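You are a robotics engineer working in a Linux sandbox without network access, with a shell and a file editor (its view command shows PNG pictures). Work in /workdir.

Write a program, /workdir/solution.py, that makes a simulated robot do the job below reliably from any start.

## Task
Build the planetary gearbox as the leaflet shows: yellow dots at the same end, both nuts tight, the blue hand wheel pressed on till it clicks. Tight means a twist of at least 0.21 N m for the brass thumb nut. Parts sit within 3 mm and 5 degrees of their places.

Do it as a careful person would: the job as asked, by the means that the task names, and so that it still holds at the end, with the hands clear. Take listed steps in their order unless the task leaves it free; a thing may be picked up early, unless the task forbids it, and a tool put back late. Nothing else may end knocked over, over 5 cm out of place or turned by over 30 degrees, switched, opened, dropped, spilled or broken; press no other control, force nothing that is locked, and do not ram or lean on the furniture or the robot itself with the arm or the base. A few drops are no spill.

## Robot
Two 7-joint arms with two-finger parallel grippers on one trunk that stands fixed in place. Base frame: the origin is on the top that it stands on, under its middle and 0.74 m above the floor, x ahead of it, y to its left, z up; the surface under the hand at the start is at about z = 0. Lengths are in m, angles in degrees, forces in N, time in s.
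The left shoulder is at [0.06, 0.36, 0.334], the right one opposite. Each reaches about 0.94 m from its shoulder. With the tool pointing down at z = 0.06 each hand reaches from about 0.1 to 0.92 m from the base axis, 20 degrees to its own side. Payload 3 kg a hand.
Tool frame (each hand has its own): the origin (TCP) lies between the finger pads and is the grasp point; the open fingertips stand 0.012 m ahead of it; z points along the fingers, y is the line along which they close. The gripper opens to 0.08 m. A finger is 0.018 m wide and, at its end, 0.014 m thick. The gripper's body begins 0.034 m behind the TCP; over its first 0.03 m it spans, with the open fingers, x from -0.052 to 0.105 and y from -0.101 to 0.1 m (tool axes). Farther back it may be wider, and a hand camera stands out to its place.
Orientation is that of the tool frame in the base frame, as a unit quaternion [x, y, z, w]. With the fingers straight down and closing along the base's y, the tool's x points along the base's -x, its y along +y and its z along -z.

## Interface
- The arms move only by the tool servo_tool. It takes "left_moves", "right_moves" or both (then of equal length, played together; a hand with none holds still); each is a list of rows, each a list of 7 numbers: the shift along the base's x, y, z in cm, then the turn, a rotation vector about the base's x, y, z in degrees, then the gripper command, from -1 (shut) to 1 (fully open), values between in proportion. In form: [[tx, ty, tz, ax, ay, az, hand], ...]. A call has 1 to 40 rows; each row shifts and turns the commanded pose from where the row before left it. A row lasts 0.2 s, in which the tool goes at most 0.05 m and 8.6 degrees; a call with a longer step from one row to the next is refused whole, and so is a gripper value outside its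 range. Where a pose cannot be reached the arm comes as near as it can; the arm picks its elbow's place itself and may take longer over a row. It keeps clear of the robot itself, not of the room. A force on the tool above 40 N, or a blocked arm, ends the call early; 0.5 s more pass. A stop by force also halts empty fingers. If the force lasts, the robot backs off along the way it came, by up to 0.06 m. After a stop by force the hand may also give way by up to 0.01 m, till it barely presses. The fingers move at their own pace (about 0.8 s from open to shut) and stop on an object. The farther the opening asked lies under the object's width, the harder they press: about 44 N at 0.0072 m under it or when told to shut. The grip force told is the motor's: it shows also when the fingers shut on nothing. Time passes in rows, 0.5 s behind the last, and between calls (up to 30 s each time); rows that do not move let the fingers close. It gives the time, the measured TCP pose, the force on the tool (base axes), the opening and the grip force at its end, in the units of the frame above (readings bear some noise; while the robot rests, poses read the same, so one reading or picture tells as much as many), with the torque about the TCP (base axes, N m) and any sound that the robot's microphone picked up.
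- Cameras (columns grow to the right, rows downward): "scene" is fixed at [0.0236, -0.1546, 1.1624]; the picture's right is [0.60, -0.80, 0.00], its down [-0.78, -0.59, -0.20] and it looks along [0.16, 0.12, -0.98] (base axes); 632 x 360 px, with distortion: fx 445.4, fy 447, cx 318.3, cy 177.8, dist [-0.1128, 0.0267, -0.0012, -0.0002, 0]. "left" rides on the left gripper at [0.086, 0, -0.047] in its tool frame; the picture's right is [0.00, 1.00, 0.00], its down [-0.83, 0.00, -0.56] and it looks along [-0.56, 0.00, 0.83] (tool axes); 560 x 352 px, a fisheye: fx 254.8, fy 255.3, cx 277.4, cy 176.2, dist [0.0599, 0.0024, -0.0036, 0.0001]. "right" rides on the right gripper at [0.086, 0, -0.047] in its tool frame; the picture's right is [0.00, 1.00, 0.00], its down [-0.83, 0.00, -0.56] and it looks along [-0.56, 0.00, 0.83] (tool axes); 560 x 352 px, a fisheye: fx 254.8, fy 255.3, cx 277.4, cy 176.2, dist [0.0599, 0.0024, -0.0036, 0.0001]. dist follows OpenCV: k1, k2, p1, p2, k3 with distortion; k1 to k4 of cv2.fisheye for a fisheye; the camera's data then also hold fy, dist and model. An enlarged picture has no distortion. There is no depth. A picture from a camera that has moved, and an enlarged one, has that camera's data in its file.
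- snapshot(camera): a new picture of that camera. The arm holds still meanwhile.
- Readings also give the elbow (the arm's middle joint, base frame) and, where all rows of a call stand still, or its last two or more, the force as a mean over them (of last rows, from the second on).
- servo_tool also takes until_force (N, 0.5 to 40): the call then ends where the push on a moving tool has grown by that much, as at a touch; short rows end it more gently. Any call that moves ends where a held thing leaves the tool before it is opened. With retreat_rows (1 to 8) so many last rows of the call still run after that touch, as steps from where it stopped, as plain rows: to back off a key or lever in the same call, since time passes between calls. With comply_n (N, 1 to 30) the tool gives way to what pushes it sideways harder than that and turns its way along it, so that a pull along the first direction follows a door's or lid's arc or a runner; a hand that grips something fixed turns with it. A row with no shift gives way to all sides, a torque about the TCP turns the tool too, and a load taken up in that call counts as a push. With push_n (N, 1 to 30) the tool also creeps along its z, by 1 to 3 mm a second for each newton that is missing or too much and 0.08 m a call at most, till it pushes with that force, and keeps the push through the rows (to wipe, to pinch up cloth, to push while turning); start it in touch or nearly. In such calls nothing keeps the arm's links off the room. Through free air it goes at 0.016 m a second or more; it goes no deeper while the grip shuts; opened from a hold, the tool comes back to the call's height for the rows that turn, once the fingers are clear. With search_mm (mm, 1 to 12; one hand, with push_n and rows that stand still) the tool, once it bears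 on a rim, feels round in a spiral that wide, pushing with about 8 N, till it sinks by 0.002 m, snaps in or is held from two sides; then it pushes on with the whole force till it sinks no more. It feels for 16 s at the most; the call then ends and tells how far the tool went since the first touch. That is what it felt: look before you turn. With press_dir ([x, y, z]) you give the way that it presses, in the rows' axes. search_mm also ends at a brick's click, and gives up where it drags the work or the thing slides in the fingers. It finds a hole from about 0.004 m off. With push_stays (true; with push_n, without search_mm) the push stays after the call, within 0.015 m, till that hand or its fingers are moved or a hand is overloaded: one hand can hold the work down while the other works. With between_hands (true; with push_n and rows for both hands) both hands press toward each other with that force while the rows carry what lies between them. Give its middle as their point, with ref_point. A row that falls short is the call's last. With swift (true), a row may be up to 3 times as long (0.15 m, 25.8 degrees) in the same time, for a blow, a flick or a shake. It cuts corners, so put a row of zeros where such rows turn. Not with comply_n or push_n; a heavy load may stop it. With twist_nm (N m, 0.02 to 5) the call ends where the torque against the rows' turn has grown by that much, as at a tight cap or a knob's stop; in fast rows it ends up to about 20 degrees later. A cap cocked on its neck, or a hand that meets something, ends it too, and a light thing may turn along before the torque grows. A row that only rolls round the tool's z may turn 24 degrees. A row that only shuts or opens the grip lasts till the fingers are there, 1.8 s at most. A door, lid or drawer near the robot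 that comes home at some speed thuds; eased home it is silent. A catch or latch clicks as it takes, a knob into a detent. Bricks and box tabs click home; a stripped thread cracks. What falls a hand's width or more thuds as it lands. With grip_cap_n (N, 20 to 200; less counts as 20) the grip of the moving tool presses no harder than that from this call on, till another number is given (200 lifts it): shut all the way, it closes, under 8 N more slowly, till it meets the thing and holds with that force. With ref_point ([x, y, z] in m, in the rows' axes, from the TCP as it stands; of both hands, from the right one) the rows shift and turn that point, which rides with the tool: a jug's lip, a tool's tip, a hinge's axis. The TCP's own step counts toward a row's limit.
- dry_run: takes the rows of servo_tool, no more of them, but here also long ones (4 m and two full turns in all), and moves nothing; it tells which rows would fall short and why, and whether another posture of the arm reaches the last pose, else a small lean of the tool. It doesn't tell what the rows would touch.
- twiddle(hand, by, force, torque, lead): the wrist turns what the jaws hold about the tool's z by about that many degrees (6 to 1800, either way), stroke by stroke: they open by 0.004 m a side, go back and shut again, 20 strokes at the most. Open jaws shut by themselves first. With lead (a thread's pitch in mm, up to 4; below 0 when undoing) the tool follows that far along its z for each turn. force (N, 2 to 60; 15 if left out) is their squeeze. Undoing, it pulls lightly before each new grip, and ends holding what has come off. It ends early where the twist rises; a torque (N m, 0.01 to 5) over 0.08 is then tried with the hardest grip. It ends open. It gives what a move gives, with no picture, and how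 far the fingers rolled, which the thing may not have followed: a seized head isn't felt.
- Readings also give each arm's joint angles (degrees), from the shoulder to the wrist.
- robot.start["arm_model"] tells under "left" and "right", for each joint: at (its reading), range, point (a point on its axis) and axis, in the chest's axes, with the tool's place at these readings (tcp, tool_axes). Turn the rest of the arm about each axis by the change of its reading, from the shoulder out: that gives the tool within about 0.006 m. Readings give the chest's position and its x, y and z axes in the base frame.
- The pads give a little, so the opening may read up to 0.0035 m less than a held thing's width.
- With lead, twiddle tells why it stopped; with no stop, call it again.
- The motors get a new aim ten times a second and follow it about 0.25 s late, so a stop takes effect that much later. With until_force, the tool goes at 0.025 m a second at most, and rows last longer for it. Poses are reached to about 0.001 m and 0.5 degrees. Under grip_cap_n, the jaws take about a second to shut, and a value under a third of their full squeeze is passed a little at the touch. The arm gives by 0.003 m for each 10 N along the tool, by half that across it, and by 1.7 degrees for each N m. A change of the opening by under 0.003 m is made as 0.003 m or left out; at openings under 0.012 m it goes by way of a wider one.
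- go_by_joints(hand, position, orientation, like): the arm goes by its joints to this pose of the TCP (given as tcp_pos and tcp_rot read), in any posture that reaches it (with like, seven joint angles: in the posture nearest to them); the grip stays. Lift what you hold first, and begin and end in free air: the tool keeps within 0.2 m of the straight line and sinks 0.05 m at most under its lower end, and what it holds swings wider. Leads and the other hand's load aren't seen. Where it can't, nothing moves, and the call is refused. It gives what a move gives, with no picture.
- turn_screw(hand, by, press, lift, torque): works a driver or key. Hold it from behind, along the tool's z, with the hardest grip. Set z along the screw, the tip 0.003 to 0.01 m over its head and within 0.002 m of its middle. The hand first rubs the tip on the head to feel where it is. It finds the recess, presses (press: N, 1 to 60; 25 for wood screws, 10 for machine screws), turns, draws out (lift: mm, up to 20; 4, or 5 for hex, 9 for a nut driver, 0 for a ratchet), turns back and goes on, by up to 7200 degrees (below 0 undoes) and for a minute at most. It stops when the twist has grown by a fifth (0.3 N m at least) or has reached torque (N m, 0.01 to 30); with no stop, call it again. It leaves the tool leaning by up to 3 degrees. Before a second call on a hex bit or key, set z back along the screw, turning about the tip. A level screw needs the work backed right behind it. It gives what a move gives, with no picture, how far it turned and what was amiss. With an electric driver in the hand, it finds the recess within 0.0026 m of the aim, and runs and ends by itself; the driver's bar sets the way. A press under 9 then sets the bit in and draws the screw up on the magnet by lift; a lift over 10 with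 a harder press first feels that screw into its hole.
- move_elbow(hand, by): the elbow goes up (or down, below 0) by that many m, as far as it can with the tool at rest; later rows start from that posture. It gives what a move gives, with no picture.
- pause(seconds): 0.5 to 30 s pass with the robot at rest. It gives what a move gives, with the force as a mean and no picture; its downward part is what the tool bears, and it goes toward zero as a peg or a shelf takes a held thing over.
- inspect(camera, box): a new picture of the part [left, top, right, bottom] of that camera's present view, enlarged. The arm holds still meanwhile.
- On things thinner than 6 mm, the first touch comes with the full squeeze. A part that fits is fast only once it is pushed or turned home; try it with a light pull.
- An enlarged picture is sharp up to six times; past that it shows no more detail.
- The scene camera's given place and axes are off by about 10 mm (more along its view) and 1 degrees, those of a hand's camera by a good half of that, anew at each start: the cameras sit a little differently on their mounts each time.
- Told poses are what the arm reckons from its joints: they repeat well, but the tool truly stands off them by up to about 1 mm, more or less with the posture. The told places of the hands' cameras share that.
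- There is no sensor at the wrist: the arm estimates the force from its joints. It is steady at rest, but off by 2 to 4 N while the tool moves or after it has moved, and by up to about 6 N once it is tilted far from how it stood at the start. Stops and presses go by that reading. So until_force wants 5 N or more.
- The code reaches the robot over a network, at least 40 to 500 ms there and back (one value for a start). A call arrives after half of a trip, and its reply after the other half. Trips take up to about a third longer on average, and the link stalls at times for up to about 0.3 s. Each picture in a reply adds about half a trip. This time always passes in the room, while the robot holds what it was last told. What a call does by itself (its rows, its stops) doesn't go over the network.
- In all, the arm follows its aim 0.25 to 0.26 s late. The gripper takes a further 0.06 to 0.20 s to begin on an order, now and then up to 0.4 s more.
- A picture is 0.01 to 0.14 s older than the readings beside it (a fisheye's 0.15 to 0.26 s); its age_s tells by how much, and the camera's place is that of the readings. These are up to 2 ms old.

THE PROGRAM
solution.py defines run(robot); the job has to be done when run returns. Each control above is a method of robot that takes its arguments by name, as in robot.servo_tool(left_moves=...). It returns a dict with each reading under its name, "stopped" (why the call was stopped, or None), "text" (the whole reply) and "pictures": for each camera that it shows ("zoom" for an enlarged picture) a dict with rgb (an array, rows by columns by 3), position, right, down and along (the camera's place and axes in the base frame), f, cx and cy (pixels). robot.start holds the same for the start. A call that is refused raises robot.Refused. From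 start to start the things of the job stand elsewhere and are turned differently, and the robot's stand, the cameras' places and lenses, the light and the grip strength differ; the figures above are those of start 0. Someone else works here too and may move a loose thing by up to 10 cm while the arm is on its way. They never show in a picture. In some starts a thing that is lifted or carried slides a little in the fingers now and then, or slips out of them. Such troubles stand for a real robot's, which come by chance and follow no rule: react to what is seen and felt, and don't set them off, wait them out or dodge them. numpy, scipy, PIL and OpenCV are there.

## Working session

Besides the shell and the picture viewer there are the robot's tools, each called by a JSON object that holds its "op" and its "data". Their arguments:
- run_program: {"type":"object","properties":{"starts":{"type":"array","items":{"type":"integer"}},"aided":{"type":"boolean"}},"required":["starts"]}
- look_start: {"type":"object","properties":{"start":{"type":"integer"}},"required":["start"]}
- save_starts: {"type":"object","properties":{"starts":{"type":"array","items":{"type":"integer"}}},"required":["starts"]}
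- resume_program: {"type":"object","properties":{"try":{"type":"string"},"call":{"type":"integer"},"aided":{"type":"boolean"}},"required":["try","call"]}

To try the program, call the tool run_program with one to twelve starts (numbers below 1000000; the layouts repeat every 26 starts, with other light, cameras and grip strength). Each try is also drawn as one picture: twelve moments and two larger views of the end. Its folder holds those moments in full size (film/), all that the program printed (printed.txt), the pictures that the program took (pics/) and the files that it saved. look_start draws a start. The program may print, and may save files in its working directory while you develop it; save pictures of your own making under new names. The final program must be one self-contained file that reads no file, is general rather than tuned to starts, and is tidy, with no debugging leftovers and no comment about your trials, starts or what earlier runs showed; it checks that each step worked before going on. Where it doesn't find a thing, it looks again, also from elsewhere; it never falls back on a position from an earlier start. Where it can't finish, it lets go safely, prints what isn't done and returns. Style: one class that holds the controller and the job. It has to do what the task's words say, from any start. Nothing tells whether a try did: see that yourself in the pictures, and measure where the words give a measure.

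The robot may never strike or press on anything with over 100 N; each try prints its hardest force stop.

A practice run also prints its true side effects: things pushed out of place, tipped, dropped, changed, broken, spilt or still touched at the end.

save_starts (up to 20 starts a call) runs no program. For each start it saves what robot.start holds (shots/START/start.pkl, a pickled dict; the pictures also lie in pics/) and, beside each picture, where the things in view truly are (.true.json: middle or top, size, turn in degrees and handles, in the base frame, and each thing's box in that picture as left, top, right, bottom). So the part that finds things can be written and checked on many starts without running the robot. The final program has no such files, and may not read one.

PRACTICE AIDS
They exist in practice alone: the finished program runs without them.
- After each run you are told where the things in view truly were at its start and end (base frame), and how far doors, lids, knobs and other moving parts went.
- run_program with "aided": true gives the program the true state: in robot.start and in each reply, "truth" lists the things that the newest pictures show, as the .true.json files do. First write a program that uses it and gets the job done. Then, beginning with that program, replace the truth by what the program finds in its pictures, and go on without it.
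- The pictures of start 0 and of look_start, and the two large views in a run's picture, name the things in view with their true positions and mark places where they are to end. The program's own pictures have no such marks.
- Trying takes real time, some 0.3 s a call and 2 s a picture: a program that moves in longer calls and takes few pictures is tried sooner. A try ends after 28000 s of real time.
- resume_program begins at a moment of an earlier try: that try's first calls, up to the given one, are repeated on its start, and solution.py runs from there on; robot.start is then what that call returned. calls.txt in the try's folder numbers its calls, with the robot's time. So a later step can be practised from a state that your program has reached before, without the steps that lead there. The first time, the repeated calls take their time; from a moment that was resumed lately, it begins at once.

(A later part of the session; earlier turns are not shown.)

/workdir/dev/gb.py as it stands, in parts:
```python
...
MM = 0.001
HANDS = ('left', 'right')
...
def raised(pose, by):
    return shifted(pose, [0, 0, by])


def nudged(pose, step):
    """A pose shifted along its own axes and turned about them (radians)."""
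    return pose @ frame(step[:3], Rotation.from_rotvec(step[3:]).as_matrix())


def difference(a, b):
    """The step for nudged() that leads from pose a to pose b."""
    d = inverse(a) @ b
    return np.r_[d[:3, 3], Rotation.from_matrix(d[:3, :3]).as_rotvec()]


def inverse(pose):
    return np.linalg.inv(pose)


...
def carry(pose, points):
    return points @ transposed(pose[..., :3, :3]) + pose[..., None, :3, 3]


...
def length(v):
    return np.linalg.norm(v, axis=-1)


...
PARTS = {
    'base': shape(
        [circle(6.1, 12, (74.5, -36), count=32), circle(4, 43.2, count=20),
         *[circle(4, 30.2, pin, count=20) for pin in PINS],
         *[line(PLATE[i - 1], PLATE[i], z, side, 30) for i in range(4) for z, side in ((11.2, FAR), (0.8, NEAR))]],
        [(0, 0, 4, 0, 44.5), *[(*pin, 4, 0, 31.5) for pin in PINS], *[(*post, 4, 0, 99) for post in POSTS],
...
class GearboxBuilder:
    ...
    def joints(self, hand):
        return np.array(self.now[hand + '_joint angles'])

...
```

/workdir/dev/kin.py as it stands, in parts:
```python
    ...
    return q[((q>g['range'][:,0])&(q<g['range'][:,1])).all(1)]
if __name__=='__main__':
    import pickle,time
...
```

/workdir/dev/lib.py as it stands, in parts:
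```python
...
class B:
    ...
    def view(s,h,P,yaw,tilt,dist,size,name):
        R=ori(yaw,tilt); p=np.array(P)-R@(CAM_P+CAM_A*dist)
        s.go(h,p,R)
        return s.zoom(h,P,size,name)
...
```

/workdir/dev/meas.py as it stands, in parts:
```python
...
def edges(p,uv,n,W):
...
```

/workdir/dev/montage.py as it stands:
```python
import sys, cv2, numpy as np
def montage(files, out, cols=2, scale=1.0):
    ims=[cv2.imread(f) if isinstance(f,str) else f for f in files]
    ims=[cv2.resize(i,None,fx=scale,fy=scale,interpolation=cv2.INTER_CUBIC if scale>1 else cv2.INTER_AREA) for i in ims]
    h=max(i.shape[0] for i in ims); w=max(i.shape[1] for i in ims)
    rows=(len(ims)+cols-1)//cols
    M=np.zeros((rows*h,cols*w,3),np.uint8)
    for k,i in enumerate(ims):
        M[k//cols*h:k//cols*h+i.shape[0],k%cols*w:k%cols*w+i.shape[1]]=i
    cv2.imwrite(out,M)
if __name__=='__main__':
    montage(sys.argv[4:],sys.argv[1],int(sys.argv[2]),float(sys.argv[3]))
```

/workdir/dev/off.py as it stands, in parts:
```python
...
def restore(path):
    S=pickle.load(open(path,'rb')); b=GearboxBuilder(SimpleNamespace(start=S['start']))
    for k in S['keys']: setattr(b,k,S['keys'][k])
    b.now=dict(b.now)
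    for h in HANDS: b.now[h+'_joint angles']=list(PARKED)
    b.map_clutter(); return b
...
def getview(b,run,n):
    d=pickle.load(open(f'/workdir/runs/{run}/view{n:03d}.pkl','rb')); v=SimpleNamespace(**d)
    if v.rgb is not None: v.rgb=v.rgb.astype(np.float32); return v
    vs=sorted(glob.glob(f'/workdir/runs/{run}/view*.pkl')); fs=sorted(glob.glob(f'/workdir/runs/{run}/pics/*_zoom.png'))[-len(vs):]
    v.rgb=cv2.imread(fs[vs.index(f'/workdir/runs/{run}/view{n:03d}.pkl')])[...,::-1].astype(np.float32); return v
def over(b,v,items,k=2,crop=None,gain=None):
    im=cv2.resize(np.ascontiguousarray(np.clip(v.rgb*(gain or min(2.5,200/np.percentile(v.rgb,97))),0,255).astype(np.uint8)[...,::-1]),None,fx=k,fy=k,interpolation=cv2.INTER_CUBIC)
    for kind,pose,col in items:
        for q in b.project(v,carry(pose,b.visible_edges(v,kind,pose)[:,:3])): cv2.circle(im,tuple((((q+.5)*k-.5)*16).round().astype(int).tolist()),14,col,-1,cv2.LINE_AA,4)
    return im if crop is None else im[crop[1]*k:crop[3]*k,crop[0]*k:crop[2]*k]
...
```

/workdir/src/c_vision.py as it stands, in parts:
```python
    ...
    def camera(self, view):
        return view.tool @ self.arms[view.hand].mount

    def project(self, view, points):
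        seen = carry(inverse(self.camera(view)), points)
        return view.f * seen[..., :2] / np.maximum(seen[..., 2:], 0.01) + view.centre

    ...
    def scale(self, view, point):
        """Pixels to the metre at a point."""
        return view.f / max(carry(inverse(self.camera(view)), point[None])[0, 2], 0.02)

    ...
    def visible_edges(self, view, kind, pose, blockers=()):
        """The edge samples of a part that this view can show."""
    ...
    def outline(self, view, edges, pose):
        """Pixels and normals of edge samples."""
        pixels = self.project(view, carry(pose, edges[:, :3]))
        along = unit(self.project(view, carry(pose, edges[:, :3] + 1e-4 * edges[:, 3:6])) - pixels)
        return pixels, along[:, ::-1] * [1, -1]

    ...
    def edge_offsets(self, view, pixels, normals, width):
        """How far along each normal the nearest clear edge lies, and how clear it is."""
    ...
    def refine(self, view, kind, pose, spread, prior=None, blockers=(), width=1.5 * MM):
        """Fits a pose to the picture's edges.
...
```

View /workdir/dev/m.png

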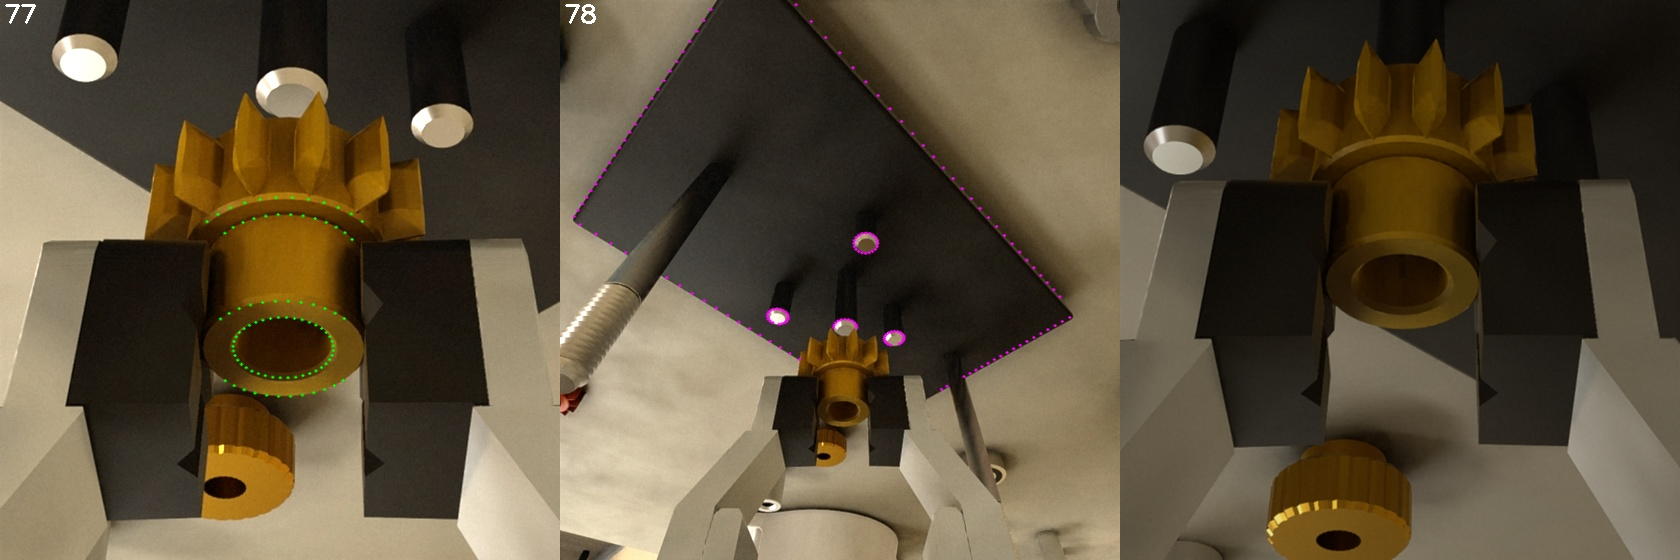

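```bash
cd /workdir; cat > dev/t1.py <<'E'
from off import *
import re
b=restore('runs/017_start0/s0.pkl')
ns=[int(re.findall(r'view(\d+)',f)[0]) for f in sorted(glob.glob('runs/017_start0/view*.pkl'))]
for n in ns:
    w=getview(b,'017_start0',n)
    if not 32<n<68 and n!=78: continue
    g=b.refine(w,'base',b.base,(.01,.01,.01,3,3,3),width=4*MM); g=b.refine(w,'base',g.pose,(.01,.01,.01,3,3,3),width=2*MM)
    print(n,w.hand,difference(b.base,g.pose)*U,round(g.support,2),(inverse(b.base)@b.camera(w))[:3,3]*1000,np.sqrt(np.diag(inverse(g.weight)))*U,w.joints[w.hand].round())
E
OMP_NUM_THREADS=1 python3 dev/t1.py
```

```text
34 right [-0.5  -0.45  1.96  0.54 -0.25 -0.06] 0.85 [ -22.05 -109.24  234.95] [0.08 0.16 0.22 0.2  0.15 0.12] [ 25. -33.  19. 172.  17.  40.  48.]
37 right [-0.3   1.18  2.39  0.45 -0.48  0.05] 0.64 [ 44.75 151.49 201.6 ] [0.1  0.23 0.26 0.2  0.19 0.13] [  27.  -11.   -6.  155.   11.   47. -146.]
40 right [ 0.16  0.63  2.28  0.05  0.21 -0.18] 0.99 [  1.46   0.71 261.31] [0.07 0.09 0.22 0.22 0.15 0.07] [ 34.  -6.  13. 147. -15.  64. -23.]
43 right [-0.78  0.74  1.22 -0.53 -0.76 -0.22] 0.96 [-96.17  42.87 234.98] [0.1  0.1  0.23 0.22 0.14 0.09] [  46.  -22.  -10.  165.   -6.   37. -199.]
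46 right [-0.08  0.42  0.38 -0.24 -0.92 -0.25] 0.91 [-153.79   10.07  201.85] [0.19 0.11 0.29 0.21 0.15 0.11] [  97.  -14.  -52.  152.  -24.   52. -196.]
49 right [-1.9   1.58 -1.15  0.3   1.15 -0.07] 0.75 [ 117.99 -113.61  201.53] [0.14 0.2  0.3  0.26 0.17 0.11] [  73.  -23.  -28.  164.  151.  -25. -149.]
55 left [-0.36  0.1   0.86 -0.01 -0.07  0.19] 0.84 [ -37.15 -119.15  250.59] [0.09 0.18 0.26 0.22 0.17 0.12] [ 61.  15.   5. 121.  -2.  44.  48.]
58 left [-0.17  0.52  1.17 -0.25  0.05 -0.12] 0.76 [ 36.89 120.65 250.39] [0.09 0.21 0.29 0.22 0.17 0.15] [  58.   22.    4.  111.   -2.   48. -137.]
61 left [-0.3  -0.05  0.77 -0.15  0.22 -0.02] 1.0 [ -2.85   5.17 281.84] [0.08 0.1  0.25 0.23 0.16 0.08] [ 61.  41.  14.  78. -21.  88. -21.]
64 left [ 0.09  0.06  1.21 -0.3  -0.17 -0.03] 1.0 [  1.03  -3.78 282.97] [0.07 0.09 0.25 0.23 0.16 0.08] [ 43.  12.  13. 129.  43.  34.  80.]
67 left [ 2.   -1.8  -2.09 -0.45 -0.79 -0.  ] 0.86 [-122.69  130.4   212.73] [0.17 0.23 0.33 0.25 0.18 0.12] [ 39.  18.  15. 120.  14.  42. -96.]
78 left [-0.35 -0.14  1.2  -0.51 -0.25  0.1 ] 0.89 [-64.04  68.2  136.73] [0.07 0.1  0.15 0.19 0.14 0.1 ] [ 56.  31.   8. 117.  -7.  33. -71.]
```

```bash
cd /workdir; cat > dev/t1.py <<'E'
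from off import *
b=restore('runs/017_start0/s0.pkl'); ims=[]
for n in (67,49):
    w=getview(b,'017_start0',n)
    g=b.refine(w,'base',b.base,(.01,.01,.01,3,3,3),width=4*MM); g=b.refine(w,'base',g.pose,(.01,.01,.01,3,3,3),width=2*MM)
    ims.append(over(b,w,[('base',g.pose,(255,0,255)),('base',raised(b.base,.001),(0,255,0))],2,(40,60,520,460),gain=2.6))
montage(ims,'dev/m.png',2)
E
OMP_NUM_THREADS=1 python3 dev/t1.py
```

```text
(no output)
```

View /workdir/dev/m.png

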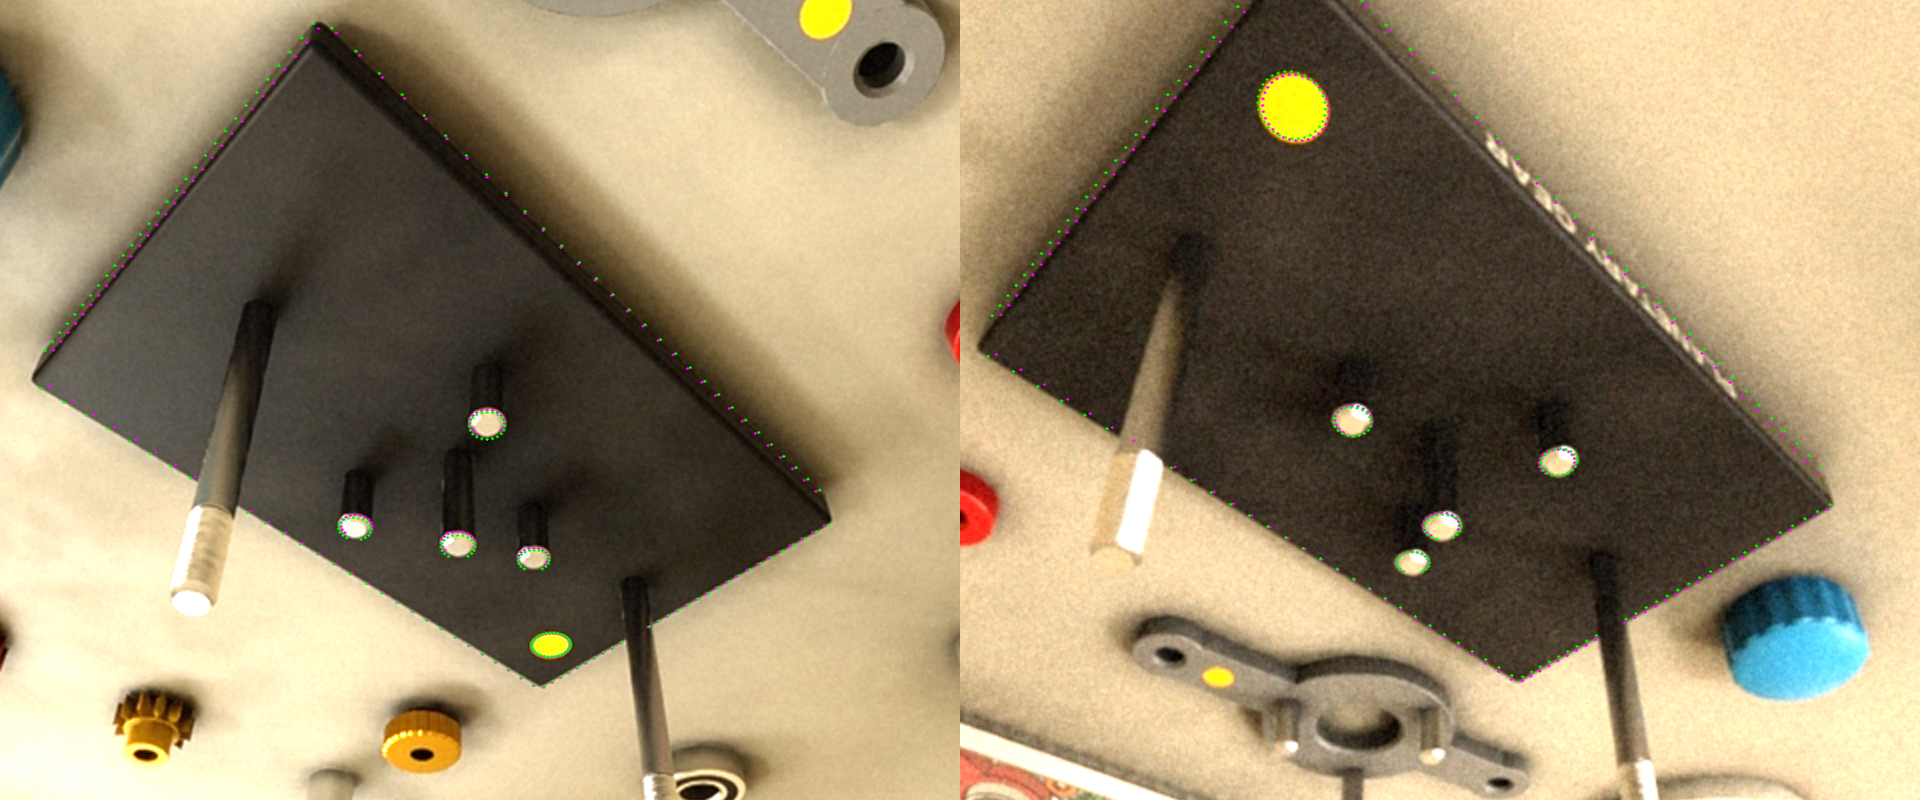

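```bash
cd /workdir; cat > dev/ba3.py <<'E'
from off import *
import re
def groups(kind):
    E=PARTS[kind].edges; key=[]; names=[]
    g=np.zeros(len(E),int); 
    # split by (z, side, radius of curvature)
    for i,e in enumerate(E):
        j=i+1 if i+1<len(E) and abs(E[i+1,2]-e[2])<1e-9 and length(E[i+1,:3]-e[:3])<.0065 and E[i+1,6]==e[6] and length(E[i+1,3:6]-e[3:6])<.6 else i-1
        dt=length(E[j,3:6]-e[3:6]); r=length(E[j,:3]-e[:3])/dt*1000 if dt>1e-6 else 999
        k=(round(e[2]*1000,2),int(e[6]),round(r,1))
        if k not in key: key.append(k)
        g[i]=key.index(k)
    return g,key
def ba(b,obs,kind,fix=(),sig=(.0004,.002),mount=True,prior=(.5,1.),width=(1.2,.8,.6,.5),free=None):
    """obs: list of [view,pose,blockers]; all views of one run share the pose if obs[i][3] is the same id"""
    g,key=groups(kind); E0=PARTS[kind].edges.copy(); N=np.cross(E0[:,3:6],[0,0,1]); G=len(key)
    ids=sorted({o[3] for o in obs}); n=len(obs); P=2*G+6*n+12+3*len(ids); x=np.zeros(P)
    m0={h:b.arms[h].mount.copy() for h in HANDS}
    S=np.r_[np.tile(np.array(prior)*MM,G),np.tile([sig[0]]*3+[sig[1]]*3,n),np.tile([.005]*3+[.01]*3,2)*(1 if mount else 1e-3),np.tile([.005,.005,.02],len(ids))]
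    for k in fix: S[k]=1e-7
    def model(x):
        E=E0.copy(); E[:,:3]+=N*x[0:2*G:2][g][:,None]; E[:,2]+=x[1:2*G:2][g]; return E
    def setup(x,i):
        v,pose,_,id_=obs[i]; h=HANDS.index(v.hand); o=2*G+6*n
        b.arms[v.hand].mount=nudged(getattr(v,'mount',m0[v.hand]) if not mount else m0[v.hand],x[o+6*h:o+6*h+6]); q=x[o+12+3*ids.index(id_):][:3]
        return nudged(nudged(pose,np.r_[q[:2],0,0,0,q[2]]),x[2*G+6*i:2*G+6*i+6])
    for wd in width:
        A=np.diag(1/S**2); B=-x/S**2; st=[]
        for i,(v,_,bl,id_) in enumerate(obs):
            pose=setup(x,i); E=model(x); PARTS[kind].edges=np.c_[E,np.arange(len(E))]
            V=b.visible_edges(v,kind,pose,bl); idx=V[:,7].astype(int); px,nm=b.outline(v,V,pose); sc=b.scale(v,pose[:3,3]); w=max(2,wd*MM*sc)
            off,cl=b.edge_offsets(v,px,nm,w); W=cl/(1+(off/(w/2))**2)**2/(max(1.2,.2*MM*sc))**2
            J=np.zeros((len(idx),P)); o=2*G+6*n; h=HANDS.index(v.hand)
            for k in [*range(2*G),*range(2*G+6*i,2*G+6*i+6),*range(o+6*h,o+6*h+6),*range(o+12+3*ids.index(id_),o+15+3*ids.index(id_))]:
                y=x.copy(); y[k]+=1e-5; J[:,k]=((b.project(v,carry(setup(y,i),model(y)[idx,:3]))-px)*nm).sum(1)/1e-5
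            A+=J.T@(W[:,None]*J); B+=J.T@(W*off); st.append(np.c_[g[idx],cl*(np.abs(off)<w*.6),np.abs(off)/sc*1000])
        x+=np.linalg.solve(A,B)
    C=np.sqrt(np.diag(inverse(A))); st=np.concatenate(st); PARTS[kind].edges=model(x)
    for k in range(G):
        s=st[st[:,0]==k]
        print(f'{kind} z{key[k][0]} side{key[k][1]} r{key[k][2]}: dr {x[2*k]*1000:+.2f}±{C[2*k]*1000:.2f} dz {x[2*k+1]*1000:+.2f}±{C[2*k+1]*1000:.2f} n{len(s)} sup {s[:,1].mean() if len(s) else 0:.2f} mad {np.median(s[:,2]) if len(s) else 0:.2f}')
    out=[setup(x,i) for i in range(n)]
    return x[2*G:2*G+6*n].reshape(-1,6)*U,x[2*G+6*n:2*G+6*n+12].reshape(2,6)*U,x[2*G+6*n+12:],out
if __name__=='__main__':
    b=restore('runs/017_start0/s0.pkl'); obs=[]
    for run,ns in (('017_start0',(34,37,40,43,46,49,55,58,61,64,67,78)),('013_start0',(34,37,40,43,46,51,54,57,60,63)),('015_start0',(117,))):
        for n in ns:
            v=getview(b,run,n); obs.append([v,raised(b.base,.0005),(),(run=='017_start0',v.hand)])
    r=ba(b,obs,'base',width=(2.5,1.5,1,.8,.6)); print(r[0],r[1],r[2]*1000,sep='\n')
E
OMP_NUM_THREADS=1 python3 dev/ba3.py
```

```text
base z12.0 side0 r6.1: dr +0.04±0.03 dz +1.07±0.27 n611 sup 0.99 mad 0.12
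base z43.2 side0 r4.0: dr +0.00±0.03 dz -0.45±0.28 n416 sup 0.95 mad 0.09
base z30.2 side0 r4.0: dr -0.03±0.02 dz -0.54±0.27 n1215 sup 0.94 mad 0.11
base z11.2 side-1 r999: dr -0.17±0.05 dz +0.74±0.28 n2048 sup 0.99 mad 0.05
base z0.8 side1 r999: dr +0.00±0.09 dz +1.96±0.37 n540 sup 0.76 mad 0.12
[[ 0.3  -0.46  0.1  -0.   -0.    0.02]
 [-0.23  0.21 -0.04 -0.   -0.02 -0.01]
 [ 0.55  0.5   0.3  -0.01 -0.03 -0.  ]
 [-0.3  -0.19 -0.2  -0.01 -0.05  0.  ]
 [-0.25 -0.49  0.02 -0.02 -0.03  0.01]
 [-0.07  0.43 -0.29 -0.03 -0.01 -0.02]
 [ 0.3  -0.23 -0.25 -0.02 -0.01  0.01]
 [-0.11  0.53  0.08 -0.03  0.01 -0.01]
 [-0.19 -0.51 -0.19 -0.02  0.02  0.  ]
 [ 0.79  0.16  0.15 -0.04  0.03 -0.01]
 [-0.3  -0.01 -0.05 -0.    0.03 -0.  ]
 [-0.5   0.07  0.11 -0.03  0.01  0.02]
 [-0.53  0.38 -0.02 -0.02 -0.02  0.04]
 [ 0.34 -0.52  0.42  0.01 -0.02 -0.01]
 [-0.21 -0.46  0.01 -0.   -0.01 -0.  ]
 [ 0.41  0.24 -0.06 -0.03 -0.03 -0.02]
 [-0.    0.36  0.04 -0.02 -0.   -0.01]
 [-0.39  0.59 -0.27 -0.02 -0.02  0.02]
 [ 0.27 -0.72  0.12 -0.02 -0.01 -0.04]
 [ 0.21  0.2  -0.2  -0.04  0.03 -0.02]
 [-0.25 -0.52 -0.33 -0.02  0.03 -0.01]
 [-0.11  0.05  1.02  0.01 -0.08  0.05]
 [ 0.27  0.4  -0.02 -0.01  0.06 -0.  ]]
[[-0.2  -1.41  0.17 -0.24 -0.03 -0.07]
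 [-0.87  1.21  1.3   0.32  0.11 -0.07]]
[ 0.79 -0.28  1.13  0.67  0.05 -1.35 -0.39  0.18  0.97 -0.32  0.51 -1.52]
```

```bash
cd /workdir; ls; wc -l src/* dev/*.py
```

```text
dev
pics
runs
shots
solution.py
src
start0
   288 src/a_head.py
   323 src/b_motion.py
     2 src/build.sh
   159 src/c_vision.py
   268 src/d_survey.py
   121 src/e_handle.py
    25 dev/ba0.py
    21 dev/ba1.py
    21 dev/ba2.py
    49 dev/ba3.py
    44 dev/dbg.py
    37 dev/exp_put.py
  1159 dev/gb.py
    35 dev/geo.py
    53 dev/geo2.py
    59 dev/kin.py
    45 dev/lib.py
    57 dev/meas.py
    12 dev/montage.py
    43 dev/off.py
     7 dev/t1.py
    18 dev/top.py
  2846 total
```

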